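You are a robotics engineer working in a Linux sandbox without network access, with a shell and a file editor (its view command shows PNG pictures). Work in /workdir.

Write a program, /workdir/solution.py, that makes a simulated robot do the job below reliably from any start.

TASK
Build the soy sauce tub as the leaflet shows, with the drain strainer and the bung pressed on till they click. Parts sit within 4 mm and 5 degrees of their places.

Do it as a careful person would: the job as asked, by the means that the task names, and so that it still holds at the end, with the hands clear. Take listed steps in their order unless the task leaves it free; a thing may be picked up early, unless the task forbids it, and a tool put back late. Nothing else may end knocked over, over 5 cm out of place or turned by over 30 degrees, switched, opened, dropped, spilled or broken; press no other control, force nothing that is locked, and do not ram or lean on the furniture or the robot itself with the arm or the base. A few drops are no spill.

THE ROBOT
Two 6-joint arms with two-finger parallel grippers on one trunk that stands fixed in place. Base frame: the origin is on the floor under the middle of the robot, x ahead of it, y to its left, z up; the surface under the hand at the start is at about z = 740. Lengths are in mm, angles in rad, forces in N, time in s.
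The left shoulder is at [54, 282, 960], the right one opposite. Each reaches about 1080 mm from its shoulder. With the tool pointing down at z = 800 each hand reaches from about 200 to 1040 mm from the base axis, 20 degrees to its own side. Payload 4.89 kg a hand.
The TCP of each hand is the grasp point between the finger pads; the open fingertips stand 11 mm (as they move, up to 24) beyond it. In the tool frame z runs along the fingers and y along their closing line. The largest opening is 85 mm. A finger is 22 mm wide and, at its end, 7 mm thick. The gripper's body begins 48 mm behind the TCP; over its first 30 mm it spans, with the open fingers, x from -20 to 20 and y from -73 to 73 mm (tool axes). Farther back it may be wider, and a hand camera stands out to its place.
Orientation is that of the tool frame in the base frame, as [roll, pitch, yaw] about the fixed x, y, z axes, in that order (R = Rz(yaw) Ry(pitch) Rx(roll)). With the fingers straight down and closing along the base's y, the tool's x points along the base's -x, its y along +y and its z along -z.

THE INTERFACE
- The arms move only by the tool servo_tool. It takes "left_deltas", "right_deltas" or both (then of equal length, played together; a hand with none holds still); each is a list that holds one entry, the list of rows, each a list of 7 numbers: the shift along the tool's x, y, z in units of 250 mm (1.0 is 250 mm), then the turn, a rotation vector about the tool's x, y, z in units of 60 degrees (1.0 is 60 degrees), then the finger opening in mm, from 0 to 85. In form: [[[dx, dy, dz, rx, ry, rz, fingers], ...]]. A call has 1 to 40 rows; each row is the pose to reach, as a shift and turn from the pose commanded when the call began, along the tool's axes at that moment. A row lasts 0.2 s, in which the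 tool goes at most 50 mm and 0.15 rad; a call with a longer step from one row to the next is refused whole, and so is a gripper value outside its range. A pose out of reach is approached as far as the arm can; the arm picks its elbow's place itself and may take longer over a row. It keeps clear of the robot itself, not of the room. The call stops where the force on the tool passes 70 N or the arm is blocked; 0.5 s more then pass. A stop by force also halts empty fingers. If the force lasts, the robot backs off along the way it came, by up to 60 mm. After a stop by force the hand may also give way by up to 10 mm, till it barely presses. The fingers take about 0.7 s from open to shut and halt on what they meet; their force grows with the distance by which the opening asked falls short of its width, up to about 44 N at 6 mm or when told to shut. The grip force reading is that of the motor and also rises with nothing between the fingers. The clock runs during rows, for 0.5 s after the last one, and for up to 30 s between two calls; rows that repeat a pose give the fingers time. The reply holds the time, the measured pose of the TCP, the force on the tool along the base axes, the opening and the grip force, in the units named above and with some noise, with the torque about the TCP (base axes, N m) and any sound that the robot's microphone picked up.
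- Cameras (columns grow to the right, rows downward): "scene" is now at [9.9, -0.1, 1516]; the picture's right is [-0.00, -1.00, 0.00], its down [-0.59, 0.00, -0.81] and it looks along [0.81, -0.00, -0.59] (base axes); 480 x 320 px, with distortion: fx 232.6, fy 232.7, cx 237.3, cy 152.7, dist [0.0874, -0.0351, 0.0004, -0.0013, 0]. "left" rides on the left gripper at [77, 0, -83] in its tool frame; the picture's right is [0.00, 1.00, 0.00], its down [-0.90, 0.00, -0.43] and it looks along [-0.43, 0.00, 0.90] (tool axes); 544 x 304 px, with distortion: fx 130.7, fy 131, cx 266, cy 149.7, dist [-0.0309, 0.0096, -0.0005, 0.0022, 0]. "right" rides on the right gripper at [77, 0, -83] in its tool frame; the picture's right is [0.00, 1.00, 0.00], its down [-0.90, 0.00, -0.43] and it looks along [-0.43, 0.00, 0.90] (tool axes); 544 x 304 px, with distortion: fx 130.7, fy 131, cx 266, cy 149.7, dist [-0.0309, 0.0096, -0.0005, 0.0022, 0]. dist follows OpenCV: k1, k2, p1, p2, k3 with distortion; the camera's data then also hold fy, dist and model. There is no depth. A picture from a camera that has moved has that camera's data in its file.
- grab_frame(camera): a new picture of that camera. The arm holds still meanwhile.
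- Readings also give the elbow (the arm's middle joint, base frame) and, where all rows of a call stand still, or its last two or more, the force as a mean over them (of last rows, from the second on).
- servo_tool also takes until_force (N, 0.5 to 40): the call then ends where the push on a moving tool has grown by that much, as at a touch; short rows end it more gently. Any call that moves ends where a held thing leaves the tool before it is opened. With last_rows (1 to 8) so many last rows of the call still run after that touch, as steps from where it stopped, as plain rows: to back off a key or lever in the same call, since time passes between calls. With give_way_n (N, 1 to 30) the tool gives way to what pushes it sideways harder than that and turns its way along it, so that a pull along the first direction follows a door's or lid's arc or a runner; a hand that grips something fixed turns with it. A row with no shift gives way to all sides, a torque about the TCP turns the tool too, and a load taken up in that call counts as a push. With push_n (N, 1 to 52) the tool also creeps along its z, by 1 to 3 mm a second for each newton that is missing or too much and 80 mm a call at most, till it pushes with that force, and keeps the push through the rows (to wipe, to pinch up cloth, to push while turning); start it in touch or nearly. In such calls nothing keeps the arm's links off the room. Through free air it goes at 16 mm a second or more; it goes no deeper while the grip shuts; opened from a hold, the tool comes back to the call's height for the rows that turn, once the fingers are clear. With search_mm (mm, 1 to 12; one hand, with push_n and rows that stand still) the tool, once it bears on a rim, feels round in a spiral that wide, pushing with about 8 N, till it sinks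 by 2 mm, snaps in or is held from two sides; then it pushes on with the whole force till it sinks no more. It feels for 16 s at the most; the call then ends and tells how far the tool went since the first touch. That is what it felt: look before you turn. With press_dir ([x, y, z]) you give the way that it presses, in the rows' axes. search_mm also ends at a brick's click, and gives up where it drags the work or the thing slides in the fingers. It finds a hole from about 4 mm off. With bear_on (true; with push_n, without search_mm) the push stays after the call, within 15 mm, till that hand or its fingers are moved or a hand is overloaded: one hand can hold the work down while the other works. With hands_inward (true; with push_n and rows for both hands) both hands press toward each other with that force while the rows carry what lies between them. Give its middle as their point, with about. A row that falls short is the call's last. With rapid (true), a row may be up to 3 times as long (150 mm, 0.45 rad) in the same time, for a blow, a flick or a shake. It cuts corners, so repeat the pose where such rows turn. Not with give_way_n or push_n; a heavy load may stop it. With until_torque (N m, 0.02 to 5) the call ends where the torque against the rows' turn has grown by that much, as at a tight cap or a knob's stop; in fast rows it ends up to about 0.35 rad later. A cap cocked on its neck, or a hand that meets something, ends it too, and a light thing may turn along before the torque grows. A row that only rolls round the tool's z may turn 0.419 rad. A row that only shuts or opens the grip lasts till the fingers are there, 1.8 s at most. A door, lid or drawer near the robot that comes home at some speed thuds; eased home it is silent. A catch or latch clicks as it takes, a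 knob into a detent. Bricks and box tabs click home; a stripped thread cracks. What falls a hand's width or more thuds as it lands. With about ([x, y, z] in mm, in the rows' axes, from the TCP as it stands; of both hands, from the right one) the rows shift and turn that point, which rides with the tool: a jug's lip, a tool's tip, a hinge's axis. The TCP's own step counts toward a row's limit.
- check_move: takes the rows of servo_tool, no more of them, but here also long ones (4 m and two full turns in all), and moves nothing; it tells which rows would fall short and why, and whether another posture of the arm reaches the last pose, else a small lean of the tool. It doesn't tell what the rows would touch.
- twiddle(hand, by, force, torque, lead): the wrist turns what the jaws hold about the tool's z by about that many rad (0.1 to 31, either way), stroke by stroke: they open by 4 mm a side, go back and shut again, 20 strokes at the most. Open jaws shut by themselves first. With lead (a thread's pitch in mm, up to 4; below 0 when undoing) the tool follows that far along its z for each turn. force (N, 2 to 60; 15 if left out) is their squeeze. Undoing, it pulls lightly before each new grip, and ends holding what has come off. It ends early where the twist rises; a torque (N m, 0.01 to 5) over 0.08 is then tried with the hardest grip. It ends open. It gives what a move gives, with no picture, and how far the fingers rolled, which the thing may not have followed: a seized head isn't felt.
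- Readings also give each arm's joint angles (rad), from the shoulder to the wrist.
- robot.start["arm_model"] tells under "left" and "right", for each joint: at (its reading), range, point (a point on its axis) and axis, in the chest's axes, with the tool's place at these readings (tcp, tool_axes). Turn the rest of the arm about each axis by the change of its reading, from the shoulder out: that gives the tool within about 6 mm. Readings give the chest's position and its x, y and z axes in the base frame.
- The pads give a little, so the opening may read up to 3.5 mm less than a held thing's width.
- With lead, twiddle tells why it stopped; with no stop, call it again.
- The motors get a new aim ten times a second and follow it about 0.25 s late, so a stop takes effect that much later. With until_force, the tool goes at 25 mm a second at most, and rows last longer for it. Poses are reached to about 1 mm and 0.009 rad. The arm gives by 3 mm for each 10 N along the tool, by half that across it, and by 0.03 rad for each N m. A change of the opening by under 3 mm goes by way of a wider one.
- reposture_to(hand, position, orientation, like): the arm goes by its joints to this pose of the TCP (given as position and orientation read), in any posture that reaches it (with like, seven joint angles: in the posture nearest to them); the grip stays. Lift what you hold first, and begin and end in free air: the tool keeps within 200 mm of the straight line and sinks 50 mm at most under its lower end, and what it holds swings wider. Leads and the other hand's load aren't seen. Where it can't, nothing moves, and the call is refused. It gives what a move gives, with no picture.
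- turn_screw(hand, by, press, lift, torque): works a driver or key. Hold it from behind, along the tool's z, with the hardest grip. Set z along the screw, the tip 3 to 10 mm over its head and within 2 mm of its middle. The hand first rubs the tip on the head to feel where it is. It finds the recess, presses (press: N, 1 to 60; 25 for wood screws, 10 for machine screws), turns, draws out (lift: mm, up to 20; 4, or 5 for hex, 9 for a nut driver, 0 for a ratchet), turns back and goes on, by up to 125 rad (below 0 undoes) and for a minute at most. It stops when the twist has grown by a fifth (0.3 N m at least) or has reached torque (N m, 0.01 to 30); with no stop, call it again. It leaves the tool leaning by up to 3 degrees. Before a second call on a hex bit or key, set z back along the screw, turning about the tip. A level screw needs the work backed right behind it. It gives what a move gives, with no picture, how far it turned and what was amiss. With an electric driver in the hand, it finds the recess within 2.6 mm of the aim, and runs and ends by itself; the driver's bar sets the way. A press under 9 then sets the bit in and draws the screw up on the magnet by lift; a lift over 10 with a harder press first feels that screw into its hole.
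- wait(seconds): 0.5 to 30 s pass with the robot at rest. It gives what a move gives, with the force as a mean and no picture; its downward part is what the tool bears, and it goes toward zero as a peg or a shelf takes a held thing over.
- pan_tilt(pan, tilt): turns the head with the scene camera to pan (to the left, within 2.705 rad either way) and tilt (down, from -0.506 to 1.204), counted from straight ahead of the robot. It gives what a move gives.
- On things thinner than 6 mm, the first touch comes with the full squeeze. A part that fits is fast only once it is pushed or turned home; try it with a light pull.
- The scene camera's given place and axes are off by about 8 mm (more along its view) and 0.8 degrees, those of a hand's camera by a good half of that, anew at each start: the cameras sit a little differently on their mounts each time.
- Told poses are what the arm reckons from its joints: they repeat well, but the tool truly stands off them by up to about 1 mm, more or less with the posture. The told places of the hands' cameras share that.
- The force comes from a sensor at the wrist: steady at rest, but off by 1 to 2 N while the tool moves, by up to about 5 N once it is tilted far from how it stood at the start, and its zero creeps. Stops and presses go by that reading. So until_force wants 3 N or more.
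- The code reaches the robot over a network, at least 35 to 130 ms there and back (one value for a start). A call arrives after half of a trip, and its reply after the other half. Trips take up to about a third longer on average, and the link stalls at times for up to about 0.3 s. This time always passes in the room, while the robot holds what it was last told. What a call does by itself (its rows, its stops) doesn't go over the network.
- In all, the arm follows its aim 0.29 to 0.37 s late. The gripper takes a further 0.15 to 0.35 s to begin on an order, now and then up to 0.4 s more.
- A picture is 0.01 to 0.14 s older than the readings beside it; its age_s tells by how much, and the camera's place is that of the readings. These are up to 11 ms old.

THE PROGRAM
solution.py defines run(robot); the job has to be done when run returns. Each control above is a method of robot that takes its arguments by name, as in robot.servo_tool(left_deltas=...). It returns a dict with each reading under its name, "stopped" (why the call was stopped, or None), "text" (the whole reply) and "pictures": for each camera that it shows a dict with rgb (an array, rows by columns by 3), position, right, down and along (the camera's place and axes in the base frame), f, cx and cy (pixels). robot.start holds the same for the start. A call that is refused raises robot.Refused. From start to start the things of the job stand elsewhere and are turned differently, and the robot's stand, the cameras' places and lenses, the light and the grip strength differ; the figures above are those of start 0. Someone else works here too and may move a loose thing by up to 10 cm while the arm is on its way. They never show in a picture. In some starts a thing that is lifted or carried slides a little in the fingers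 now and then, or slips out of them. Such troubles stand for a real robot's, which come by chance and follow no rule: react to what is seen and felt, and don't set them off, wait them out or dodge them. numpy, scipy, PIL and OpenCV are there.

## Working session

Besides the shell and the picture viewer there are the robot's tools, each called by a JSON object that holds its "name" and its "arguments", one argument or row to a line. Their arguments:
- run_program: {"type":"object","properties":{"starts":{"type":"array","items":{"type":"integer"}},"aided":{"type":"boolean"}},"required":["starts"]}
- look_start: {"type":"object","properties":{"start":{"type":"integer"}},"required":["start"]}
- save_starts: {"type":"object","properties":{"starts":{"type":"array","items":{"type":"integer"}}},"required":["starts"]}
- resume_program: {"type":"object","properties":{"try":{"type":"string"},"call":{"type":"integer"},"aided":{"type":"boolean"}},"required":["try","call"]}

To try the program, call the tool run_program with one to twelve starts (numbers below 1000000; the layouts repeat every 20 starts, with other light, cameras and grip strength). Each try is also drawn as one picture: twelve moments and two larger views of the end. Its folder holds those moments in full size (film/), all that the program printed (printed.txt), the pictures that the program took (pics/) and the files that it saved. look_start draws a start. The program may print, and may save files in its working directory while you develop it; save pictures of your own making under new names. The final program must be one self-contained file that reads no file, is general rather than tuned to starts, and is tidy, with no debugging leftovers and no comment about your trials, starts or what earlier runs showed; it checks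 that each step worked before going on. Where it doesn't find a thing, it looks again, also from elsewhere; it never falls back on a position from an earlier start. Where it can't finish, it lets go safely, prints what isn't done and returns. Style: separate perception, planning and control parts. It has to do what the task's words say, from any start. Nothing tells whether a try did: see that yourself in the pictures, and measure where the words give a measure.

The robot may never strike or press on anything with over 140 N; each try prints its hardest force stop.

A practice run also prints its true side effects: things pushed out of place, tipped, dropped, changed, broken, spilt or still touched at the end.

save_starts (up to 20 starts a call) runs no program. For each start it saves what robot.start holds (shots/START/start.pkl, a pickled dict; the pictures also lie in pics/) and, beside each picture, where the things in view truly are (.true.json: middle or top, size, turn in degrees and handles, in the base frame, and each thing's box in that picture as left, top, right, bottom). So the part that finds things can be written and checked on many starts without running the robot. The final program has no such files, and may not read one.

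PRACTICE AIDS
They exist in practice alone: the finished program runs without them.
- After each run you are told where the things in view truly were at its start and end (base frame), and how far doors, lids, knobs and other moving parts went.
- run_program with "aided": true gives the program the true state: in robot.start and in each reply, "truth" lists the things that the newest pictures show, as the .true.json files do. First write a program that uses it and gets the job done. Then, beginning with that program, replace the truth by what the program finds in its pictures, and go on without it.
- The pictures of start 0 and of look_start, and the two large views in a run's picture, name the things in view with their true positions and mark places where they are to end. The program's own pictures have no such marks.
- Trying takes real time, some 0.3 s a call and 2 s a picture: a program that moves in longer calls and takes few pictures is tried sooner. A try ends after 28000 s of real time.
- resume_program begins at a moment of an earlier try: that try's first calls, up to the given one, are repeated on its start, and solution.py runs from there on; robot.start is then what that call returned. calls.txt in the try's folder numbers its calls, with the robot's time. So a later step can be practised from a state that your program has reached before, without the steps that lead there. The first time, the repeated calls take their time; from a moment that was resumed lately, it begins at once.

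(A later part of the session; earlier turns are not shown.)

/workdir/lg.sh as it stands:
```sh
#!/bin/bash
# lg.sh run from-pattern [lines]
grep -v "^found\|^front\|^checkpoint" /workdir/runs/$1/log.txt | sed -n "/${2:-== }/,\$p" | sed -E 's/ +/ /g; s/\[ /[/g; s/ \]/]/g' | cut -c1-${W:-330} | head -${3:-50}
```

{"name": "run_program", "arguments": {
  "starts": [1,3,6,7,8,9,10,11],
  "aided": true
}}

```text
start 1: the program ran to its end; ended at 579 s after 311 calls; force stops 0; side effects: none; picture: runs/018_start1/film.png
truly, at the start (base frame, mm): tub bottom middle [809.0, -21.0, 780.0], turned -92.0 degrees; stave middle [820.0, 355.0, 812.0], turned -90.0 degrees; stave middle [820.0, 307.0, 812.0], turned -90.0 degrees; stave middle [820.0, 259.0, 812.0], turned -90.0 degrees; stave middle [820.0, 211.0, 812.0], turned -90.0 degrees; stave middle [820.0, 163.0, 812.0], turned -90.0 degrees; stave middle [820.0, 115.0, 812.0], turned -90.0 degrees; stave middle [915.0, 355.0, 812.0], turned -90.0 degrees; stave middle [915.0, 307.0, 812.0], turned -90.0 degrees; stave middle [915.0, 259.0, 812.0], turned -90.0 degrees; stave middle [915.0, 211.0, 812.0], turned -90.0 degrees; stave middle [915.0, 163.0, 812.0], turned -90.0 degrees; stave middle [915.0, 115.0, 812.0], turned -90.0 degrees; broad hoop middle [871.0, -263.0, 763.0], turned -90.0 degrees; narrow hoop middle [701.0, -263.0, 758.0], turned -90.0 degrees; drip dish middle [738.0, 135.0, 757.0], turned -90.0 degrees
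truly, at the end (base frame, mm): tub bottom middle [809.0, -21.0, 780.0], turned -92.0 degrees; stave middle [843.0, -88.0, 860.0], turned 179.0 degrees; stave middle [811.0, -79.0, 860.0], turned 149.0 degrees; stave middle [787.0, -54.0, 860.0], turned 119.0 degrees; stave middle [876.0, -81.0, 860.0], turned -152.0 degrees; stave middle [789.0, 12.0, 860.0], turned 58.0 degrees; stave middle [779.0, -21.0, 860.0], turned 89.0 degrees; stave middle [814.0, 35.0, 860.0], turned 28.0 degrees; broad hoop middle [845.0, -23.0, 825.0], turned -105.0 degrees; narrow hoop middle [845.0, -24.0, 902.0], turned -76.0 degrees; drip dish middle [720.0, -19.0, 763.0], turned -93.0 degrees; wooden tap middle [752.0, -20.0, 783.0], turned -91.0 degrees; tap key middle [741.0, -20.0, 793.0], turned -92.0 degrees; tub lid middle [845.0, -23.0, 932.0], turned -92.0 degrees; bung middle [845.0, -23.0, 933.0], turned -52.0 degrees; hoop board middle [788.0, -325.0, 754.0], turned -90.0 degrees
The tub is built.

start 3: the program ran to its end; ended at 586 s after 298 calls; force stops 0; side effects: none; picture: runs/018_start3/film.png
truly, at the start (base frame, mm): tub bottom middle [805.0, -55.0, 780.0], turned -99.0 degrees; stave middle [820.0, 355.0, 812.0], turned -90.0 degrees; stave middle [820.0, 307.0, 812.0], turned -90.0 degrees; stave middle [820.0, 259.0, 812.0], turned -90.0 degrees; stave middle [820.0, 211.0, 812.0], turned -90.0 degrees; stave middle [820.0, 163.0, 812.0], turned -90.0 degrees; stave middle [820.0, 115.0, 812.0], turned -90.0 degrees; stave middle [915.0, 355.0, 812.0], turned -90.0 degrees; stave middle [915.0, 307.0, 812.0], turned -90.0 degrees; stave middle [915.0, 259.0, 812.0], turned -90.0 degrees; stave middle [915.0, 211.0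, 812.0], turned -90.0 degrees; stave middle [915.0, 163.0, 812.0], turned -90.0 degrees; stave middle [915.0, 115.0, 812.0], turned -90.0 degrees; broad hoop middle [871.0, -263.0, 763.0], turned -90.0 degrees; narrow hoop middle [701.0, -263.0, 758.0], turned -90.0 degrees; drip dish middle [738.0, 135.0, 757.0], turned -90.0 degrees
truly, at the end (base frame, mm): tub bottom middle [806.0, -57.0, 780.0], turned -99.0 degrees; stave middle [800.0, -113.0, 860.0], turned 141.0 degrees; stave middle [780.0, -86.0, 860.0], turned 110.0 degrees; stave middle [831.0, -128.0, 860.0], turned 171.0 degrees; stave middle [776.0, -52.0, 860.0], turned 81.0 degrees; stave middle [790.0, -21.0, 860.0], turned 51.0 degrees; stave middle [817.0, -2.0, 860.0], turned 21.0 degrees; broad hoop middle [842.0, -64.0, 825.0], turned -69.0 degrees; narrow hoop middle [841.0, -62.0, 902.0], turned -84.0 degrees; drip dish middle [718.0, -44.0, 763.0], turned -98.0 degrees; wooden tap middle [750.0, -49.0, 783.0], turned -97.0 degrees; tap key middle [739.0, -48.0, 793.0], turned -99.0 degrees; tub lid middle [841.0, -62.0, 932.0], turned -98.0 degrees; bung middle [841.0, -62.0, 933.0], turned -84.0 degrees; hoop board middle [788.0, -325.0, 754.0], turned -90.0 degrees
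The tub is built.

start 6: the program ran to its end; ended at 654 s after 323 calls; force stops 0; side effects: none; picture: runs/018_start6/film.png
truly, at the start (base frame, mm): tub bottom middle [827.0, -51.0, 780.0], turned -82.0 degrees; stave middle [820.0, 355.0, 812.0], turned -90.0 degrees; stave middle [820.0, 307.0, 812.0], turned -90.0 degrees; stave middle [820.0, 259.0, 812.0], turned -90.0 degrees; stave middle [820.0, 211.0, 812.0], turned -90.0 degrees; stave middle [820.0, 163.0, 812.0], turned -90.0 degrees; stave middle [820.0, 115.0, 812.0], turned -90.0 degrees; stave middle [915.0, 355.0, 812.0], turned -90.0 degrees; stave middle [915.0, 307.0, 812.0], turned -90.0 degrees; stave middle [915.0, 259.0, 812.0], turned -90.0 degrees; stave middle [915.0, 211.0, 812.0], turned -90.0 degrees; stave middle [915.0, 163.0, 812.0], turned -90.0 degrees; stave middle [915.0, 115.0, 812.0], turned -90.0 degrees; broad hoop middle [872.0, -262.0, 763.0], turned -91.0 degrees; narrow hoop middle [702.0, -260.0, 758.0], turned -91.0 degrees; drip dish middle [738.0, 135.0, 757.0], turned -90.0 degrees
truly, at the end (base frame, mm): tub bottom middle [827.0, -51.0, 780.0], turned -82.0 degrees; stave middle [928.0, -38.0, 860.0], turned -83.0 degrees; stave middle [838.0, -107.0, 860.0], turned 158.0 degrees; stave middle [823.0, 259.0, 812.0], turned -90.0 degrees; stave middle [872.0, -111.0, 860.0], turned -172.0 degrees; stave middle [903.0, -98.0, 860.0], turned -142.0 degrees; stave middle [924.0, -71.0, 860.0], turned -112.0 degrees; stave middle [811.0, -86.0, 860.0], turned 127.0 degrees; stave middle [802.0, -21.0, 860.0], turned 67.0 degrees; stave middle [854.0, 19.0, 860.0], turned 7.0 degrees; stave middle [888.0, 15.0, 860.0],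 turned -23.0 degrees; stave middle [915.0, -6.0, 860.0], turned -53.0 degrees; stave middle [823.0, 7.0, 860.0], turned 38.0 degrees; broad hoop middle [872.0, -262.0, 763.0], turned -91.0 degrees; narrow hoop middle [702.0, -260.0, 758.0], turned -91.0 degrees; drip dish middle [739.0, -62.0, 763.0], turned -98.0 degrees
Stopped: the stave 12 can't be got hold of. Not done: stave 12, broad hoop, narrow hoop, lid, bung.

start 7: the program ran to its end; ended at 441 s after 221 calls; force stops 0; side effects: none; picture: runs/018_start7/film.png
truly, at the start (base frame, mm): tub bottom middle [838.0, -63.0, 780.0], turned -96.0 degrees; stave middle [820.0, 355.0, 812.0], turned -90.0 degrees; stave middle [820.0, 307.0, 812.0], turned -90.0 degrees; stave middle [820.0, 259.0, 812.0], turned -90.0 degrees; stave middle [820.0, 211.0, 812.0], turned -90.0 degrees; stave middle [820.0, 163.0, 812.0], turned -90.0 degrees; stave middle [820.0, 115.0, 812.0], turned -90.0 degrees; stave middle [915.0, 355.0, 812.0], turned -90.0 degrees; stave middle [915.0, 307.0, 812.0], turned -90.0 degrees; stave middle [915.0, 259.0, 812.0], turned -90.0 degrees; stave middle [915.0, 211.0, 812.0], turned -90.0 degrees; stave middle [915.0, 163.0, 812.0], turned -90.0 degrees; stave middle [915.0, 115.0, 812.0], turned -90.0 degrees; broad hoop middle [871.0, -263.0, 763.0], turned -90.0 degrees; narrow hoop middle [701.0, -263.0, 758.0], turned -90.0 degrees; drip dish middle [738.0, 135.0, 757.0], turned -90.0 degrees
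truly, at the end (base frame, mm): tub bottom middle [838.0, -63.0, 780.0], turned -96.0 degrees; stave middle [867.0, -132.0, 860.0], turned 174.0 degrees; stave middle [821.0, -28.0, 860.0], turned 54.0 degrees; stave middle [901.0, -127.0, 860.0], turned -157.0 degrees; stave middle [928.0, -106.0, 860.0], turned -126.0 degrees; stave middle [783.0, 96.0, 758.0], turned 3.0 degrees; stave middle [940.0, -75.0, 860.0], turned -96.0 degrees; stave middle [915.0, 355.0, 812.0], turned -90.0 degrees; stave middle [915.0, 307.0, 812.0], turned -90.0 degrees; stave middle [934.0, -41.0, 860.0], turned -66.0 degrees; stave middle [913.0, -14.0, 860.0], turned -36.0 degrees; stave middle [881.0, -1.0, 860.0], turned -6.0 degrees; stave middle [848.0, -7.0, 860.0], turned 24.0 degrees; broad hoop middle [871.0, -263.0, 763.0], turned -90.0 degrees; narrow hoop middle [701.0, -263.0, 758.0], turned -90.0 degrees; drip dish middle [752.0, -54.0, 763.0], turned -96.0 degrees
Stopped: no hand can bring the stave to its place. Not done: stave 10, stave 11, stave 12, broad hoop, narrow hoop, lid, bung.

start 8: the program ran to its end; ended at 605 s after 312 calls; force stops 0; side effects: none; picture: runs/018_start8/film.png
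truly, at the start (base frame, mm): tub bottom middle [825.0, -35.0, 780.0], turned -94.0 degrees; stave middle [817.0, 350.0, 812.0], turned -88.0 degrees; stave middle [818.0, 302.0, 812.0], turned -88.0 degrees; stave middle [820.0, 254.0, 812.0], turned -88.0 degrees; stave middle [821.0, 206.0, 812.0], turned -88.0 degrees; stave middle [822.0, 158.0, 812.0], turned -88.0 degrees; stave middle [824.0, 110.0, 812.0], turned -88.0 degrees; stave middle [912.0, 353.0, 812.0], turned -88.0 degrees; stave middle [913.0, 305.0, 812.0], turned -88.0 degrees; stave middle [915.0, 257.0, 812.0], turned -88.0 degrees; stave middle [916.0, 209.0, 812.0], turned -88.0 degrees; stave middle [917.0, 161.0, 812.0], turned -88.0 degrees; stave middle [919.0, 113.0, 812.0], turned -88.0 degrees; broad hoop middle [871.0, -263.0, 763.0], turned -90.0 degrees; narrow hoop middle [701.0, -263.0, 758.0], turned -90.0 degrees; drip dish middle [741.0, 128.0, 757.0], turned -88.0 degrees
truly, at the end (base frame, mm): tub bottom middle [824.0, -35.0, 780.0], turned -94.0 degrees; stave middle [824.0, -92.0, 860.0], turned 146.0 degrees; stave middle [801.0, -66.0, 860.0], turned 116.0 degrees; stave middle [856.0, -103.0, 860.0], turned 176.0 degrees; stave middle [795.0, -33.0, 860.0], turned 87.0 degrees; stave middle [806.0, 0.0, 860.0], turned 56.0 degrees; stave middle [864.0, 28.0, 860.0], turned -4.0 degrees; stave middle [897.0, 17.0, 860.0], turned -34.0 degrees; stave middle [831.0, 22.0, 860.0], turned 26.0 degrees; broad hoop middle [860.0, -37.0, 825.0], turned -109.0 degrees; narrow hoop middle [860.0, -37.0, 902.0], turned -79.0 degrees; drip dish middle [735.0, -29.0, 763.0], turned -91.0 degrees; wooden tap middle [767.0, -31.0, 783.0], turned -94.0 degrees; tap key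 middle [756.0, -31.0, 793.0], turned -94.0 degrees; tub lid middle [862.0, -37.0, 932.0], turned -94.0 degrees; bung middle [842.0, 66.0, 753.0], turned -82.0 degrees
Stopped: no hand can bring the bung to its place. Not done: bung.

start 9: the program ran to its end; ended at 685 s after 334 calls; force stops 0; side effects: none; picture: runs/018_start9/film.png
truly, at the start (base frame, mm): tub bottom middle [836.0, -68.0, 780.0], turned -89.0 degrees; stave middle [820.0, 355.0, 812.0], turned -90.0 degrees; stave middle [820.0, 307.0, 812.0], turned -90.0 degrees; stave middle [820.0, 259.0, 812.0], turned -90.0 degrees; stave middle [820.0, 211.0, 812.0], turned -90.0 degrees; stave middle [820.0, 163.0, 812.0], turned -90.0 degrees; stave middle [820.0, 115.0, 812.0], turned -90.0 degrees; stave middle [915.0, 355.0, 812.0], turned -90.0 degrees; stave middle [915.0, 307.0, 812.0], turned -90.0 degrees; stave middle [915.0, 259.0, 812.0], turned -90.0 degrees; stave middle [915.0, 211.0, 812.0], turned -90.0 degrees; stave middle [915.0, 163.0, 812.0], turned -90.0 degrees; stave middle [915.0, 115.0, 812.0], turned -90.0 degrees; broad hoop middle [871.0, -263.0, 763.0], turned -90.0 degrees; narrow hoop middle [701.0, -263.0, 758.0], turned -90.0 degrees; drip dish middle [738.0, 135.0, 757.0], turned -90.0 degrees
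truly, at the end (base frame, mm): tub bottom middle [904.0, 32.0, 780.0], turned -85.0 degrees; stave middle [886.0, -2.0, 860.0], turned 125.0 degrees; stave middle [912.0, -24.0, 860.0], turned 155.0 degrees; stave middle [946.0, -30.0, 860.0], turned -175.0 degrees; stave middle [978.0, -18.0, 860.0], turned -145.0 degrees; stave middle [1000.0, 8.0, 860.0], turned -115.0 degrees; stave middle [1005.0, 41.0, 860.0], turned -85.0 degrees; stave middle [874.0, 30.0, 860.0], turned 96.0 degrees; stave middle [880.0, 63.0, 860.0], turned 65.0 degrees; stave middle [993.0, 73.0, 860.0], turned -55.0 degrees; stave middle [967.0, 95.0, 860.0], turned -25.0 degrees; stave middle [934.0, 101.0, 860.0], turned 4.0 degrees; stave middle [902.0, 89.0, 860.0], turned 35.0 degrees; broad hoop middle [815.0, -114.0, 766.0], turned -98.0 degrees; narrow hoop middle [814.0, -114.0, 761.0], turned -113.0 degrees; drip dish middle [815.0, 24.0, 763.0], turned -83.0 degrees
The tub is built.

start 10: the program ran to its end; ended at 585 s after 298 calls; force stops 0; side effects: none; picture: runs/018_start10/film.png
truly, at the start (base frame, mm): tub bottom middle [835.0, -62.0, 780.0], turned -94.0 degrees; stave middle [820.0, 355.0, 812.0], turned -90.0 degrees; stave middle [820.0, 307.0, 812.0], turned -90.0 degrees; stave middle [820.0, 259.0, 812.0], turned -90.0 degrees; stave middle [820.0, 211.0, 812.0], turned -90.0 degrees; stave middle [820.0, 163.0, 812.0], turned -90.0 degrees; stave middle [820.0, 115.0, 812.0], turned -90.0 degrees; stave middle [915.0, 355.0, 812.0], turned -90.0 degrees; stave middle [915.0, 307.0, 812.0], turned -90.0 degrees; stave middle [915.0, 259.0, 812.0], turned -90.0 degrees; stave middle [915.0, 211.0, 812.0], turned -90.0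 degrees; stave middle [915.0, 163.0, 812.0], turned -90.0 degrees; stave middle [915.0, 115.0, 812.0], turned -90.0 degrees; broad hoop middle [871.0, -263.0, 763.0], turned -90.0 degrees; narrow hoop middle [701.0, -263.0, 758.0], turned -90.0 degrees; drip dish middle [738.0, 135.0, 757.0], turned -90.0 degrees
truly, at the end (base frame, mm): tub bottom middle [835.0, -62.0, 780.0], turned -94.0 degrees; stave middle [834.0, -119.0, 860.0], turned 144.0 degrees; stave middle [811.0, -93.0, 860.0], turned 115.0 degrees; stave middle [866.0, -130.0, 860.0], turned 176.0 degrees; stave middle [805.0, -60.0, 860.0], turned 86.0 degrees; stave middle [842.0, -5.0, 860.0], turned 26.0 degrees; stave middle [876.0, 1.0, 860.0], turned -5.0 degrees; stave middle [817.0, -27.0, 860.0], turned 56.0 degrees; broad hoop middle [870.0, -64.0, 825.0], turned -65.0 degrees; narrow hoop middle [871.0, -64.0, 902.0], turned -80.0 degrees; drip dish middle [747.0, -55.0, 763.0], turned -95.0 degrees; wooden tap middle [777.0, -57.0, 783.0], turned -96.0 degrees; tap key middle [766.0, -56.0, 793.0], turned -95.0 degrees; tub lid middle [872.0, -65.0, 932.0], turned -95.0 degrees; bung middle [872.0, -65.0, 933.0], turned -95.0 degrees; hoop board middle [788.0, -325.0, 754.0], turned -90.0 degrees
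The tub is built.

start 11: the program ran to its end; ended at 575 s after 311 calls; force stops 0; side effects: none; picture: runs/018_start11/film.png
truly, at the start (base frame, mm): tub bottom middle [807.0, -30.0, 780.0], turned -92.0 degrees; stave middle [820.0, 355.0, 812.0], turned -90.0 degrees; stave middle [820.0, 307.0, 812.0], turned -90.0 degrees; stave middle [820.0, 259.0, 812.0], turned -90.0 degrees; stave middle [820.0, 211.0, 812.0], turned -90.0 degrees; stave middle [820.0, 163.0, 812.0], turned -90.0 degrees; stave middle [820.0, 115.0, 812.0], turned -90.0 degrees; stave middle [915.0, 355.0, 812.0], turned -90.0 degrees; stave middle [915.0, 307.0, 812.0], turned -90.0 degrees; stave middle [915.0, 259.0, 812.0], turned -90.0 degrees; stave middle [915.0, 211.0, 812.0], turned -90.0 degrees; stave middle [915.0, 163.0, 812.0], turned -90.0 degrees; stave middle [915.0, 115.0, 812.0], turned -90.0 degrees; broad hoop middle [871.0, -263.0, 763.0], turned -90.0 degrees; narrow hoop middle [701.0, -263.0, 758.0], turned -90.0 degrees; drip dish middle [738.0, 135.0, 757.0], turned -90.0 degrees
truly, at the end (base frame, mm): tub bottom middle [807.0, -30.0, 780.0], turned -92.0 degrees; stave middle [908.0, -33.0, 860.0], turned -92.0 degrees; stave middle [803.0, -89.0, 861.0], turned 148.0 degrees; stave middle [781.0, -64.0, 860.0], turned 118.0 degrees; stave middle [836.0, -95.0, 861.0], turned 178.0 degrees; stave middle [877.0, -92.0, 861.0], turned -152.0 degrees; stave middle [900.0, -66.0, 860.0], turned -122.0 degrees; stave middle [790.0, 1.0, 860.0], turned 58.0 degrees; stave middle [776.0, -30.0, 860.0], turned 86.0 degrees; stave middle [845.0, 34.0, 860.0], turned -2.0 degrees; stave middle [877.0, 24.0, 860.0], turned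 -32.0 degrees; stave middle [900.0, 0.0, 860.0], turned -62.0 degrees; stave middle [812.0, 27.0, 860.0], turned 28.0 degrees; broad hoop middle [842.0, -33.0, 825.0], turned -62.0 degrees; narrow hoop middle [796.0, -63.0, 875.0], turned -78.0 degrees; drip dish middle [719.0, -27.0, 763.0], turned -92.0 degrees
Stopped: a narrow hoop is nowhere to be seen. Not done: narrow hoop, lid, bung.
```

```bash
cd /workdir; W=260 ./lg.sh 018_start1 "== broad" 70; echo ------; grep -H "STOP\|DROPPED\|SEARCH\|MOVED\|SLID\|heard" runs/018_start*/log.txt | sed -E 's/ +/ /g; s/runs.018_start//; s/log.txt//; s/the commanded pose is now the measured one//g' | cut -c1-230
```

```text
== broad hoop right [871. -262.9] 0.00 246.90
 view 63 481.70
before pick 0.18 [-0.6 0.3 0.1 0. 0. -0.9]
 view 64 484.30
 view 65 486.10
== broad hoop right [871.7 -306.5] 0.00 486.10
 view 66 488.80
before pick 0.73 [-0.1 -0.3 -0.1 0. 0. -0.6]
gripped 3.90 [-0.7 -0.3 -0.1] [0.1 -0.1 0.4]
 torque [-5. -5. -3.]
lifted True 19.01 [0.2 0. -2.1] [-13. 7. -5.]
 view 67 499.20
in hand 0.43 0.58 [-0.1 -0.4 -0.1 -0.2 0.5 0.2]
SLID? 0.55 [-1.4 -1.3 -3.7 -1.2 0.8 0.1]
SLID? 0.73 [-0.6 -0.9 -5.8 -1.5 -0.4 -0.2]
tub 0.88 [-1. -0. -0.1 -0.1 -0.1 0.1]
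mouth 0 [0.5 -0.6 -0.7] [0.1 0.1 -1.6]
push 4 1.04 [-0. -0.9 1.] [0.2 0.3 -1.7]
push 4 -0.56 [-0.1 -0.8 -0.6] [0.3 -0.1 -1.7]
 view 68 506.90
tub 0.82 [0.2 0.1 -0. 0. -0. -0.1]
after 0.76 [-0.3 0.6 -0.4 -0. -0.5 -0.]
 truth broad hoop [-0.8 -0.6 0.] 1.72 [156.0, 156.0, 26.0] tub [-1. 0.5 0.]
== narrow hoop right [700.8 -263.2] 0.00 506.90
 view 69 509.80
before pick 0.73 [0.2 0.7 0.4 0. 0. 0.2]
gripped 4.50 [0.3 0.4 0.2] [0.1 -0.3 0.9]
 torque [-2. -11. -1.]
lifted True 18.71 [-0.2 -0.2 -1.2] [-3. 5. -4.]
 view 70 520.20
in hand 0.55 0.52 [-0.6 -0.6 -0.3 0. -0.6 0.3]
SLID? 0.76 [-0.4 -0.3 -5.4 -1.6 1.1 -0.]
tub 0.85 [0.1 -0.3 0. 0. -0. -0.1]
mouth 0 [0. -0.1 0.5] [0.1 0.1 -0.6]
push 4 -0.25 [0.2 -0.2 -0.3] [0. 0.2 -0.6]
 view 71 526.40
tub 0.88 [-0.1 0.1 -0.4 0. -0.1 0.1]
after 0.84 [-0.6 -0.9 1.2 0.3 -0.6 -0.1]
 truth narrow hoop [-1. -1. 0.4] 0.74 [147.0, 147.0, 16.0] tub [-0.9 0.7 0.4]
== lid left [700.5 295.5] 15.00 478.60
 view 72 533.30
before pick 0.61 [0.7 -0.8 -0.8 0. 0. 1.]
gripped 12.00 [0.4 0.7 -0.7] [0.7 0.2 0.9]
 torque [-1. 14. -4.]
lifted True 19.09 [1. 0.2 -0.9] [-4. 19. -5.]
 view 73 543.90
in hand 0.68 0.74 [1. 0.1 1.1 -1.5 -0.5 0.4]
tub 0.71 [0.4 0.2 0. 0.1 -0. 0.2]
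mouth 0 [0.2 -0. -0.1] [1.1 0.6 -0.3]
push 5 1.56 [0.5 -0.4 1.6] [0.8 0.6 1.9]
push 8 1.26 [-0. -0.6 1.3] [0.5 -0.1 1.7]
 view 74 551.00
tub 0.84 [0.5 0.4 0.2 -0. 0.2 0.1]
after 0.68 [-0.7 -0.2 1.6 1.4 -1.5 0.4]
 truth narrow hoop [-2.3 -1.8 -28.7] 15.53 [147.0, 147.0, 16.0] tub [-2. 0.3 -0.3]
== bung left [663. 164.4] 15.00 551.00
 view 75 554.50
before pick 0.86 [0.7 0.5 -0.1 0. 0. 0.]
gripped 27.70 [0.2 -0. -0.2] [1. 0.4 1.]
 torque [-5. 16. -4.]
lifted True 18.49 [1.1 0.3 0.] [-5. 17. -6.]
 view 76 565.00
in hand 0.79 0.48 [-0.1 -0.6 -0.1 -1.2 -0.1 0.1]
tub 0.81 [-1.3 -0.6 0.2 0. 0.1 -0.5]
mouth 0 [0.6 -0.4 0.4] [0.9 0.3 0.8]
heard snap
push 9 5.09 [0.7 -0.2 5.1] [0.9 0.1 -0.8]
push 15 2.59 [0.8 -0.5 2.6] [0.5 0.4 1.1]
push 15 2.49 [0.6 -0.5 2.5] [0.7 0.1 1.3]
 view 77 575.00
------
1/:heard snap
1/:STOP stopped in row 2 (right hand): it sank and bears again, or is held from two sides;  [ 0.1 -0.2 1.3]
1/:SEARCH [-1.4 0.3 -0.6] [ 0.1 -0.2 1.3] the right tool went since the first touch: [-1.4, 0.3, -17.9] | stopped in row 2 (right hand): it sank and bears again, or is held from two sides; 
1/:STOP stopped in row 2 (left hand): it sank and bears again, or is held from two sides;  [-0.4 -0.3 0.9]
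1/:SEARCH [3.8 1.9 2.4] [-0.4 -0.3 0.9] the left tool went since the first touch: [3.3, 1.5, -13.4] | stopped in row 2 (left hand): it sank and bears again, or is held from two sides; 
1/:SLID? 0.55 [-1.4 -1.3 -3.7 -1.2 0.8 0.1]
1/:SLID? 0.73 [-0.6 -0.9 -5.8 -1.5 -0.4 -0.2]
1/:SLID? 0.76 [-0.4 -0.3 -5.4 -1.6 1.1 -0. ]
1/:heard snap
10/:heard snap
10/:STOP stopped in row 2 (right hand): it sank and bears again, or is held from two sides;  [0.3 0.5 2.1]
10/:SEARCH [-1.7 0.5 -0.8] [0.3 0.5 2.1] the right tool went since the first touch: [-1.5, -0.5, -17.9] | stopped in row 2 (right hand): it sank and bears again, or is held from two sides; 
10/:SLID? 0.79 [-1.9 0. -5.1 0.7 2.7 -0. ]
10/:heard snap
11/:heard snap
11/:STOP stopped in row 2 (right hand): it sank and bears again, or is held from two sides;  [-1.1 0.2 -0.4]
11/:SEARCH [-0.8 -0.5 0.3] [-1.1 0.2 -0.4] the right tool went since the first touch: [28.0, -0.6, 0.5] | stopped in row 2 (right hand): it sank and bears again, or is held from two sides; 
11/:STOP stopped in row 2 (right hand): it sank and bears again, or is held from two sides;  [0. 0.1 0.9]
11/:SEARCH [-0.2 -0.4 -0.9] [0. 0.1 0.9] the right tool went since the first touch: [0.2, 0.2, -17.7] | stopped in row 2 (right hand): it sank and bears again, or is held from two sides; 
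11/:SLID? 0.54 [ -1.9 0.5 -10.9 1.8 1.4 0. ]
11/:STOP stopped in row 18 (right hand): the held thing left the tool;  [0.4 0.3 0. ]
11/:DROPPED [839.8 -37.1 960.1] a turn about the tool's z of: [3.84, -2.094]
3/:heard snap
3/:STOP stopped in row 2 (right hand): it sank and bears again, or is held from two sides;  [-0.5 0.3 0.9]
3/:SEARCH [-0.6 -3.1 -0. ] [-0.5 0.3 0.9] the right tool went since the first touch: [0.0, -2.8, -0.5] | stopped in row 2 (right hand): it sank and bears again, or is held from two sides; 
3/:STOP stopped in row 2 (left hand): it sank and bears again, or is held from two sides;  [-0.1 -0.6 0.5]
3/:SEARCH [3. 1.7 0.3] [-0.1 -0.6 0.5] the left tool went since the first touch: [3.4, 1.8, -13.8] | stopped in row 2 (left hand): it sank and bears again, or is held from two sides; 
3/:SLID? 0.61 [-1.8 0.5 -8.1 0.2 1.5 -0.3]
3/:SLID? 0.71 [-1.9 -0.1 -6.1 1.6 2.5 -0. ]
3/:heard snap
6/:heard snap
6/:STOP stopped in row 2 (right hand): it sank and bears again, or is held from two sides;  [ 0.2 -0.2 0.8]
6/:SEARCH [-1.6 -0.5 0.1] [ 0.2 -0.2 0.8] the right tool went since the first touch: [-1.5, -0.4, -17.9] | stopped in row 2 (right hand): it sank and bears again, or is held from two sides; 
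6/:STOP stopped in row 2 (left hand): it sank and bears again, or is held from two sides;  [-0.2 -0.2 0.1]
6/:SEARCH [-0. 1.4 1.8] [-0.2 -0.2 0.1] the left tool went since the first touch: [-0.2, 1.6, -13.6] | stopped in row 2 (left hand): it sank and bears again, or is held from two sides; 
6/:SEARCH [-3. -1.1 16.7] [ 2.2 -1.6 4.7] the left tool went since the first touch: [-3.4, -0.8, -0.6]
6/:SEARCH [-0.1 0.4 16.5] [-0.4 1.4 5.8] the left tool went since the first touch: [0.5, -0.4, -0.5]
6/:SEARCH [-0.8 0. 16.4] [1.3 1.4 4.3] the left tool went since the first touch: [-0.1, 0.0, -1.2]
6/:STOP stopped in row 2 (left hand): it sank and bears again, or is held from two sides;  [-0.2 0.6 1.4]
6/:SEARCH [ 4.8 -0.9 2.2] [-0.2 0.6 1.4] the left tool went since the first touch: [4.8, -1.3, -13.3] | stopped in row 2 (left hand): it sank and bears again, or is held from two sides; 
7/:heard snap
7/:STOP stopped in row 2 (left hand): it sank and bears again, or is held from two sides;  [-0.3 -0.5 0.9]
7/:SEARCH [-0.1 -0.4 1.4] [-0.3 -0.5 0.9] the left tool went since the first touch: [0.6, -0.3, -2.1] | stopped in row 2 (left hand): it sank and bears again, or is held from two sides; 
7/:STOP stopped in row 2 (left hand): it sank and bears again, or is held from two sides;  [ 0. 0.7 -0.3]
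7/:SEARCH [-0.7 -3.5 0.4] [ 0. 0.7 -0.3] the left tool went since the first touch: [-0.1, -3.0, -13.2] | stopped in row 2 (left hand): it sank and bears again, or is held from two sides; 
8/:heard snap
8/:STOP stopped in row 2 (left hand): it sank and bears again, or is held from two sides;  [ 0.1 -1.2 0.2]
8/:SEARCH [-3.2 0.1 2.2] [ 0.1 -1.2 0.2] the left tool went since the first touch: [-3.0, -0.5, -2.9] | stopped in row 2 (left hand): it sank and bears again, or is held from two sides; 
8/:STOP stopped in row 2 (right hand): it sank and bears again, or is held from two sides;  [-1.3 0.3 -0.3]
8/:SEARCH [-3.3 -0.2 1.8] [-1.3 0.3 -0.3] the right tool went since the first touch: [29.2, -3.0, 1.1] | stopped in row 2 (right hand): it sank and bears again, or is held from two sides; 
8/:STOP stopped in row 2 (left hand): it sank and bears again, or is held from two sides;  [-0.5 -0.8 0. ]
8/:SEARCH [2.9 1.5 1.5] [-0.5 -0.8 0. ] the left tool went since the first touch: [3.2, 1.4, -13.7] | stopped in row 2 (left hand): it sank and bears again, or is held from two sides; 
8/:STOP stopped in row 8 (right hand): the held thing left the tool;  [0.1 0. 0.1]
8/:DROPPED [ 870.5 -264.2 904.5] s allow a turn about the tool's z of: [4.014, -1.92]
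8/:SLID? 0.64 [-0.5 -2.7 -9.5 -3.1 0.2 -0.1]
8/:SLID? 0.79 [-0.4 -1. -6.4 -2.1 1.3 -0.7]
8/:heard thud
8/:STOP stopped in row 16 (left hand): the held thing left the tool;  [-1.6 -0.4 0.3]
8/:DROPPED [794.3 27.3 995.9] t the tool's z of: [2.793, -3.316]
8/:heard: thud
9/:heard snap
9/:STOP stopped in row 2 (left hand): it sank and bears again, or is held from two sides;  [-0.2 0.8 1.5]
9/:SEARCH [-4. 1.2 1.6] [-0.2 0.8 1.5] the left tool went since the first touch: [-4.0, 1.1, -3.0] | stopped in row 2 (left hand): it sank and bears again, or is held from two sides; 
9/:SEARCH [-2.1 -1.5 1.2] [-6.3 -7.1 4.1] the right tool went since the first touch: [0.6, -1.1, 1.2]
9/:SEARCH [-1.8 1.4 2.8] [-0.1 -0.3 5. ] the left tool went since the first touch: [-1.1, 0.9, -1.4]
9/:TUB MOVED?
9/:TUB MOVED?
9/:STOP stopped in row 7 (right hand): the held thing left the tool;  [ 0.4 -0.6 0.1]
9/:DROPPED [ 702.1 -263.8 870. ] a turn about the tool's z of: [2.269, -3.84]
9/:SLID? 0.64 [-0.2 -1. -3.7 -1.3 0.7 0.1]
9/:SLID? 0.78 [ 0.5 -1.2 -4.8 -2.4 -0.8 -0.1]
9/:TUB MOVED?
9/:TUB MOVED?
9/:TUB MOVED?
9/:heard thud
```

View /workdir/runs/018_start1/film.png

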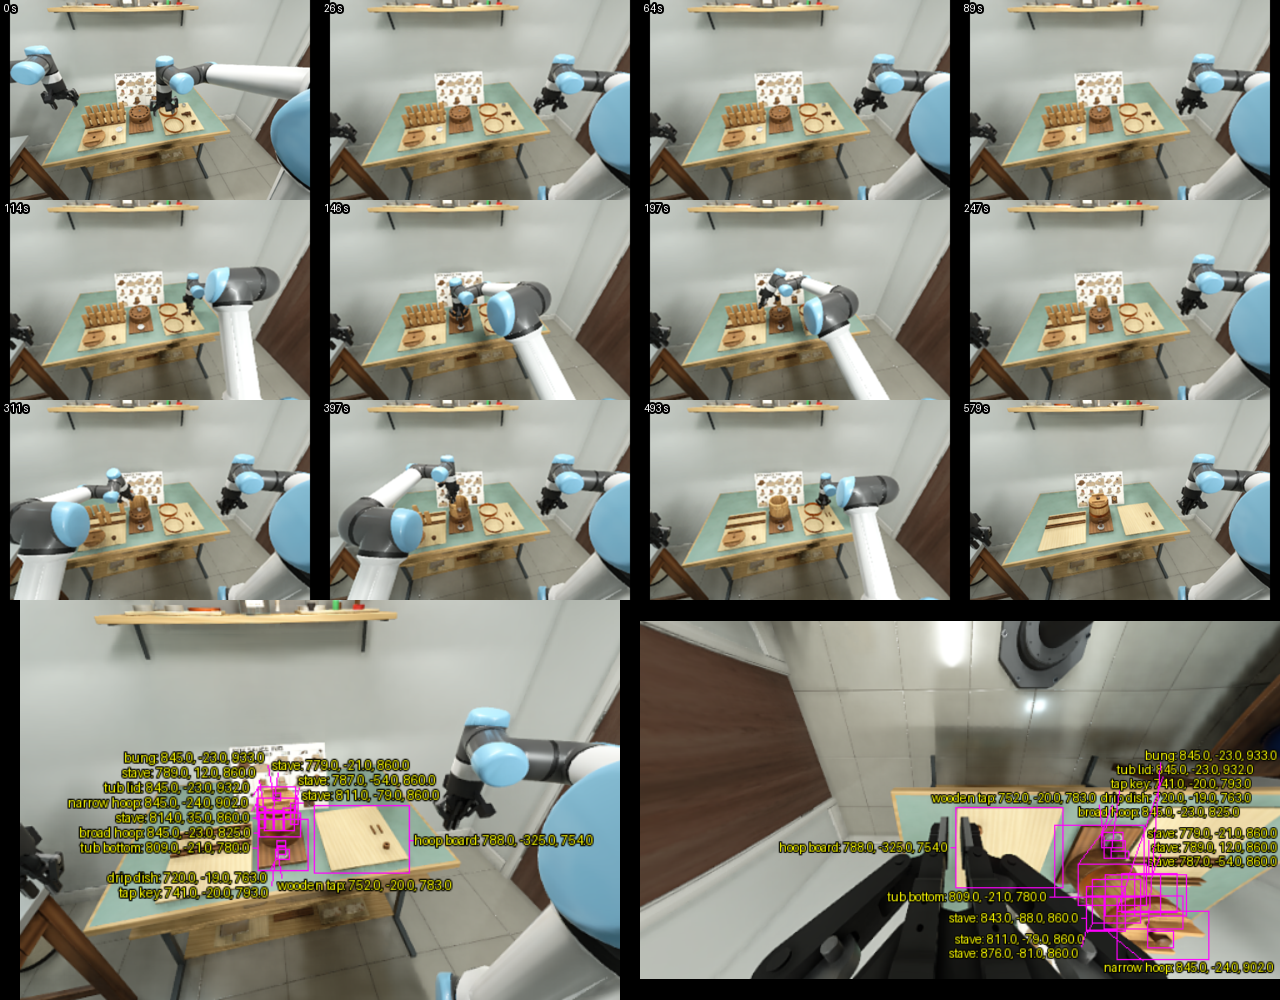

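```bash
cd /workdir; echo S6; W=200 ./lg.sh 018_start6 "== stave 11" 75 | grep -v "view\|torque"; echo; echo S7;  W=200 ./lg.sh 018_start7 "== stave 9" 40| grep -v "torque"; grep -n "^found" runs/018_start7/log.txt | tail -3; grep -n "^found" runs/018_start6/log.txt | tail -6
```

```text
S6
== stave 11 left [828. 255.9] 15.00 435.40
before pick 0.37 [1. -0.2 -0.1 0. 0. -0.]
== stave 11 left [822.1 264.5] 15.00 445.50
before pick 0.54 [-0.1 -1.7 -0. 0. 0. -0.]
gripped 15.60 [0.3 -0.6 -0.2] [0.5 -0.2 0.1]
== stave 11 left [912.5 354.7] 15.00 461.60
before pick 0.86 [0.7 -1.2 -0. 0. 0. -0.]
gripped 11.10 [-0.7 0.2 0.1] [0.6 -0.2 0.1]
lifted True 18.79 [0.3 -0.3 -1.2] [3. 4. 2.]
in hand 0.85 0.70 [-0.8 1.1 -1.2 -0.4 0.7 2.]
tub 0.85 [0.3 -0.2 0.5 -0. 0.1 -0.1]
mouth 0 [-0.2 0.3 0.8] [-0.9 0.7 2.5]
push 10 17.47 [0.1 -0.1 17.5] [0.1 0. 1.6]
push 16 17.27 [0.5 -0.4 17.3] [0.3 -0.7 1.4]
SEARCH [-3. -1.1 16.7] [2.2 -1.6 4.7] the left tool went since the first touch: [-3.4, -0.8, -0.6]
push 10 16.87 [-2.7 -0.5 16.9] [0.5 -0.1 1.7]
push 16 16.87 [-3.1 -0.3 16.9] [0.9 -0.3 1.7]
in hand 0.89 0.68 [-1.2 0. 0.1 -0.9 0.6 0.8]
tub 0.78 [0.1 -0.1 0.3 0. 0.1 0.]
mouth 1 [-0.9 0.8 0.3] [1.5 1.4 1.9]
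push 10 17.06 [-0.5 0.4 17.1] [0.8 0.1 1.7]
push 16 16.96 [-0. 0.6 17.] [0.6 -0.2 1.7]
SEARCH [-0.1 0.4 16.5] [-0.4 1.4 5.8] the left tool went since the first touch: [0.5, -0.4, -0.5]
push 10 16.46 [1.2 0.5 16.5] [-0.1 0.3 1.4]
push 16 16.36 [1.6 0.4 16.4] [0.3 0.3 1.1]
in hand 0.83 0.65 [0.5 -0.3 0.6 -0.2 -0.2 0.1]
tub 0.77 [0. 0.1 0.3 0.1 0.1 -0.]
mouth 2 [-0.9 -0.2 0.7] [-0.4 -0.1 2.7]
push 10 17.68 [-0.8 0.1 17.7] [0.2 -0.2 1.1]
push 16 17.58 [-0.8 0.3 17.6] [0.3 -0.1 1.8]
SEARCH [-0.8 0. 16.4] [1.3 1.4 4.3] the left tool went since the first touch: [-0.1, 0.0, -1.2]
push 10 16.38 [-0.9 -0.5 16.4] [-0.1 0.1 1.5]
push 16 16.08 [-0.9 -1.1 16.1] [0.7 -0.2 1.4]
in hand 0.84 0.63 [0.2 0.4 -0.3 -0.3 0.2 -0.9]
tub 0.77 [-0.1 -0.2 0.5 0. 0. -0.]
mouth 3 [-0.2 0.1 -0.6] [-0.5 0.2 0.2]
push 10 15.73 [-0.6 0.3 15.7] [0.3 0. 0.6]
push 16 15.53 [0.5 0.5 15.5] [0.3 0.4 1.7]
STOP stopped in row 2 (left hand): it sank and bears again, or is held from two sides; the commanded pose is now the measured one [-0.2 0.6 1.4]
SEARCH [4.8 -0.9 2.2] [-0.2 0.6 1.4] the left tool went since the first touch: [4.8, -1.3, -13.3] | stopped in row 2 (left hand): it sank and bears again, or is held from two sides; the commanded pose
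push 10 2.14 [4.9 -0.8 2.1] [-0.1 0.4 1.3]
push 16 2.03 [4.2 -0.3 2.] [-0.6 -0.1 1.4]
tub 0.83 [-0.2 0.1 0.5 0.1 0. -0.]
after 0.85 [0.1 -0. -0.8 -0.6 0.4 -2.]
 truth stave [-0.5 -0.1 -0.5] 359.50 [37.0, 16.0, 124.0] tub [-0.4 -0.3 -0.5]
== stave 12 left [761.8 260.6] 5.00 583.70
before pick 0.08 [1.6 0.7 0. 0. 0. 0.]
== stave 12 left [764.8 289.7] 5.00 592.00
before pick 0.17 [2.3 -0.7 -0. 0. 0. 0.]
== stave 12 left [862.5 337.7] 5.00 602.50
before pick 0.03 [0.7 1.3 -0. 0. 0. -0.]
== stave 12 left [817.8 257.7] 5.00 612.90

S7
== stave 9 left [880.9 130.4] 15.00 394.80
 view 54 400.00
before pick 0.10 [0.7 2.7 -0. 0. 0. 0.]
 view 55 403.30
 view 56 405.20
== stave 9 left [817.3 306.7] 0.00 405.20
 view 57 410.20
before pick 0.79 [1.1 -0.9 0.1 0. 0. 0.]
gripped 10.80 [0.1 -0.2 -0.4] [-0.6 0.4 -0.3]
lifted True 18.50 [-0.8 0.4 -0.6] [-6. -13. 1.]
 view 58 422.90
in hand 0.86 0.73 [-0.1 2.6 -0.7 0.8 -0. -0.2]
tub 0.82 [0.5 0.9 0.5 -0. 0.1 -0.4]
mouth 0 [-0.7 -0.5 0.5] [-2.4 -1.3 0.2]
push 10 13.88 [-1.1 -0.5 13.9] [-0.9 -0.3 1.1]
push 16 13.68 [-1.2 -0.9 13.7] [-0.8 0.4 0.5]
STOP stopped in row 2 (left hand): it sank and bears again, or is held from two sides; the commanded pose is now the measured one [0. 0.7 -0.3]
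SEARCH [-0.7 -3.5 0.4] [0. 0.7 -0.3] the left tool went since the first touch: [-0.1, -3.0, -13.2] | stopped in row 2 (left hand): it sank and bears again, or is held from two sides; the commanded pos
push 10 0.38 [-0.9 -3.6 0.4] [-0.4 0.3 0.6]
 view 59 440.50
tub 0.82 [-0.2 -0. 0.6 0. 0.1 -0.1]
after 0.80 [-0. 0. -0.6 0. 0.6 0.3]
 truth stave [0.6 0.3 -0.7] 0.13 [37.0, 16.0, 124.0] tub [-1.2 0.3 -0.7]
41:found stave 0.53 [880.9 130.4 763.7] -73.22
121:found stave 0.73 [818.5 114.2 764.1] 1.43
261:found stave 0.55 [902.7 328.  764.3] 166.14
362:found stave 0.53 [862.5 337.7 764. ] -0.26
368:found stave 0.84 [817.8 257.7 765. ] 2.08
377:found stave 0.56 [758.2 275.3 754.4] 5.34
384:found stave 0.48 [859.1 310.8 764.1] -3.95
385:found stave 0.44 [763.1 295.5 764.6] -179.55
388:found stave 0.58 [821.7 258.4 753.5] 0.28
```

```bash
cd /workdir; echo S9; W=200 ./lg.sh 018_start9 "== stave 10" 110 | grep -v "torque"; echo; W=200 ./lg.sh 018_start9 "== spigot r" 18 | grep -v "torque"
```

```text
S9
== stave 10 left [818.2 306.3] 40.00 429.00
 view 54 436.80
before pick 0.74 [-0.1 -0.6 -0.2 0. 0. -0.]
gripped 11.20 [0.2 0.1 0.6] [-0.7 -0.1 0.9]
lifted True 19.61 [-0.3 0.2 -0.3] [-1. -1. -11.]
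 view 55 450.30
in hand 0.75 0.63 [0.5 -2.3 0.8 -1.4 -0. 2.]
tub 0.80 [-1.6 1. 0.4 -0. -0. 0.3]
mouth 0 [-1.1 0.1 1.1] [-1. 1.2 2.6]
push 10 4.74 [-0.4 0.4 4.7] [0.1 0.7 1.3]
push 16 4.34 [-0.8 0.3 4.3] [1.3 1. 1.2]
SEARCH [-1.8 1.4 2.8] [-0.1 -0.3 5.] the left tool went since the first touch: [-1.1, 0.9, -1.4]
push 10 2.44 [-1.4 1.6 2.4] [1.7 0.4 1.4]
push 16 2.24 [-2. 1.3 2.2] [-0.4 1.5 15.7]
 view 56 481.00
tub 0.87 [0.1 -0.2 0.6 0.1 0. -0.1]
after 0.79 [0.1 -0.5 0.8 0.1 0.2 0.3]
 truth stave [0.1 0.5 -0.5] 359.68 [37.0, 16.0, 124.0] tub [0.7 -0.7 -0.6]
== stave 11 left [818. 354.7] 20.00 481.00
 view 57 486.10
before pick 0.82 [0.3 -0.5 0.1 0. 0. -0.]
gripped 10.80 [-0. 0.1 0.6] [-0.5 0.3 0.5]
lifted True 19.41 [-0.2 0.1 -0.3] [1. -4. -7.]
 view 58 499.40
in hand 0.71 0.62 [-1.4 2.7 -1.4 0.2 1.3 0.9]
tub 0.82 [1. -0.5 -0. 0. -0. -0.2]
mouth 0 [-0.7 -0.7 0.2] [-0.1 0.7 0.1]
push 10 0.85 [-0.1 -0.5 0.8] [0.1 -0.4 1.4]
push 16 0.65 [0. -0.5 0.6] [-1. 0.7 14.3]
 view 59 509.70
tub 0.81 [-0.2 -0.1 0.1 0.1 -0. -0.1]
after 0.85 [0.1 0.8 -1.2 -0.5 0.5 -1.3]
 truth stave [0.2 -0.5 0.] 359.90 [37.0, 16.0, 124.0] tub [-0.1 -0.2 -0.]
== stave 12 left [912.8 354.8] 10.00 509.70
 view 60 515.20
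before pick 0.80 [0.8 -0.4 -0.1 0. 0. -0.]
gripped 10.80 [-0.6 0.2 0.1] [-0.4 -0.1 1.]
lifted True 18.33 [-0.2 0.3 -0.5] [-3. -6. -4.]
 view 61 529.80
in hand 0.79 0.55 [-1.4 2.3 -1.7 0. 1.1 0.]
tub 0.83 [0.6 0.2 0.3 0. -0.1 -0.]
mouth 0 [-0.5 -0.2 0.2] [-0.5 -0.2 -0.4]
push 10 0.36 [-0.2 -0.6 0.4] [0.3 -0.1 1.7]
 view 62 537.80
tub 0.84 [-0.2 0. 0.2 0.1 -0. -0.]
after 0.80 [-0.1 0. -0.2 0.5 0.6 -2.2]
 truth stave [0.4 -0.2 -0.2] 359.94 [37.0, 16.0, 124.0] tub [-0.6 -0.4 -0.2]
== broad hoop right [870.4 -263.8] 0.00 271.80
 view 63 545.20
before pick 0.13 [-0.3 -1. -0.3 0. 0. -2.2]
 view 64 548.10
 view 65 549.90
== broad hoop right [863.7 -309.8] 0.00 549.90
 view 66 552.80
before pick 0.76 [0.2 -0.2 0.2 0. 0. -1.]
gripped 4.40 [0.3 0.5 0.1] [-0.4 -0.9 1.6]
lifted True 18.79 [-0.1 0.2 -2.1] [-15. 4. 0.]
 view 67 563.80
in hand 0.39 0.54 [-0.7 -0. -0.7 0.3 -0.4 0.3]
tub 0.24 [0. -0. 0.1 -0. 0. 0.1]
TUB MOVED?
mouth 0 [0.5 0.6 -1.2] [-5.5 -10.8 3.1]
push 4 11.30 [-0.3 -0.6 11.3] [-3.6 -5.8 0.7]
push 4 6.61 [-0.6 -2.6 6.6] [-2.4 -4.8 0.5]
 view 68 570.60
in hand 0.35 0.42 [0.6 1.2 -0.5 0.2 -0.1 0.1]
tub 0.24 [1.3 -0.2 -0. 0. 0. -0.1]
TUB MOVED?
mouth 1 [0.2 0.3 -0.1] [0. 0. -1.5]
push 4 -0.30 [0.5 0.6 -0.3] [-0.6 0.2 -1.8]
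 view 69 577.90
tub 0.35 [0. -0.2 0. 0. 0. -0.1]
after 0.25 [0.3 -0.1 -0.1 0. 0.1 0.]
 truth stave [27.7 52.2 34.8] 258.94 [37.0, 16.0, 124.0] tub [67.4 100.6 -0.2]
== narrow hoop right [700.7 -263.2] 0.00 577.90
 view 70 581.30
before pick 0.70 [0.6 -0.4 0.9 0. 0. 0.3]
gripped 4.40 [-0.3 0.1 0.4] [0.8 -0.4 0.]
lifted True 18.98 [-0.2 0. -1.9] [-5. -1. 1.]
STOP stopped in row 7 (right hand): the held thing left the tool; the commanded pose is now the measured one [0.4 -0.6 0.1]
DROPPED [702.1 -263.8 870.] a turn about the tool's z of: [2.269, -3.84]
chest position: [0.2, -0.3, 960.0]
chest axes: [[1.0, 0.0001, -0.0002], [-0.0001, 1.0, 0.0004], [0.0002, -0.0004, 1.0]]
head pan, tilt: [-0.033, 0.656]
stopped in row 7 (right hand): the held thing left the tool; the commanded pose is now the measured one
 view 71 591.10
 view 72 592.90
== narrow hoop right [694. -298.2] 0.00 592.90
 view 73 595.90
before pick 0.71 [0. -0.4 0.3 0. 0. 0.5]
gripped 4.00 [-0.6 -0.1 -0.8] [-0.1 0.3 0.2]
lifted True 18.29 [0.3 -0.5 -1.3] [-2. 8. -1.]
 view 74 606.20
in hand 0.46 0.68 [-0.5 -0.6 0.3 0.6 -0.4 0.2]
SLID? 0.64 [-0.2 -1. -3.7 -1.3 0.7 0.1]
SLID? 0.78 [0.5 -1.2 -4.8 -2.4 -0.8 -0.1]
tub 0.29 [-1.2 -0.5 0. 0. -0. 0.1]
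TUB MOVED?
mouth 0 [0.1 0. -0.2] [-0.1 -0.2 -0.4]
push 4 0.05 [0.3 0. 0.1] [0.6 -0.9 -0.1]
 view 75 613.10
tub 0.30 [-0.4 -0.5 -0.1 0. -0. -0.1]
after 0.34 [-0.8 0.3 0. -0.2 -0.2 0.]
 truth stave [27.7 52.2 -42.2] 258.94 [37.0, 16.0, 124.0] tub [67.4 100.6 -0.2]

== spigot right [788. -381.3] 0.00 90.70
 view 21 132.70
before pick 0.93 [-0.5 -0.7 -0.2 0. 0. -0.1]
gripped 22.00 [0.2 -0.6 -0.1] [-0.1 0.2 0.8]
lifted True 18.80 [0.8 -1. -1.3] [16. 14. -3.]
 view 22 143.20
in hand 0.72 0.39 [1.1 -0.9 -0.6 0. 1.5 -0.5]
tub 0.80 [0.6 -0.2 0.6 -0. 0.1 0.]
mouth 0 [-0.1 -0.1 -0.1] [0.8 -0.9 0.1]
push 3 31.00 [-31. -0.8 -0.4] [0.1 0.4 -0.7]
SEARCH [-2.1 -1.5 1.2] [-6.3 -7.1 4.1] the right tool went since the first touch: [0.6, -1.1, 1.2]
push 3 1.80 [-1.8 -0.8 0.8] [-0.1 0.1 0.]
 view 23 175.10
tub 0.94 [0.9 -0.5 0.3 -0. -0. 0.2]
after 0.93 [-2.8 -0.1 0.1 -0.1 -0.6 0.3]
 truth drip dish [-35. 0.9 -21.3] 2.81 [48.0, 48.0, 14.0] tub [-2. 1. -0.3]
== spigot key right [687.1 -410.8] 0.00 175.10
```

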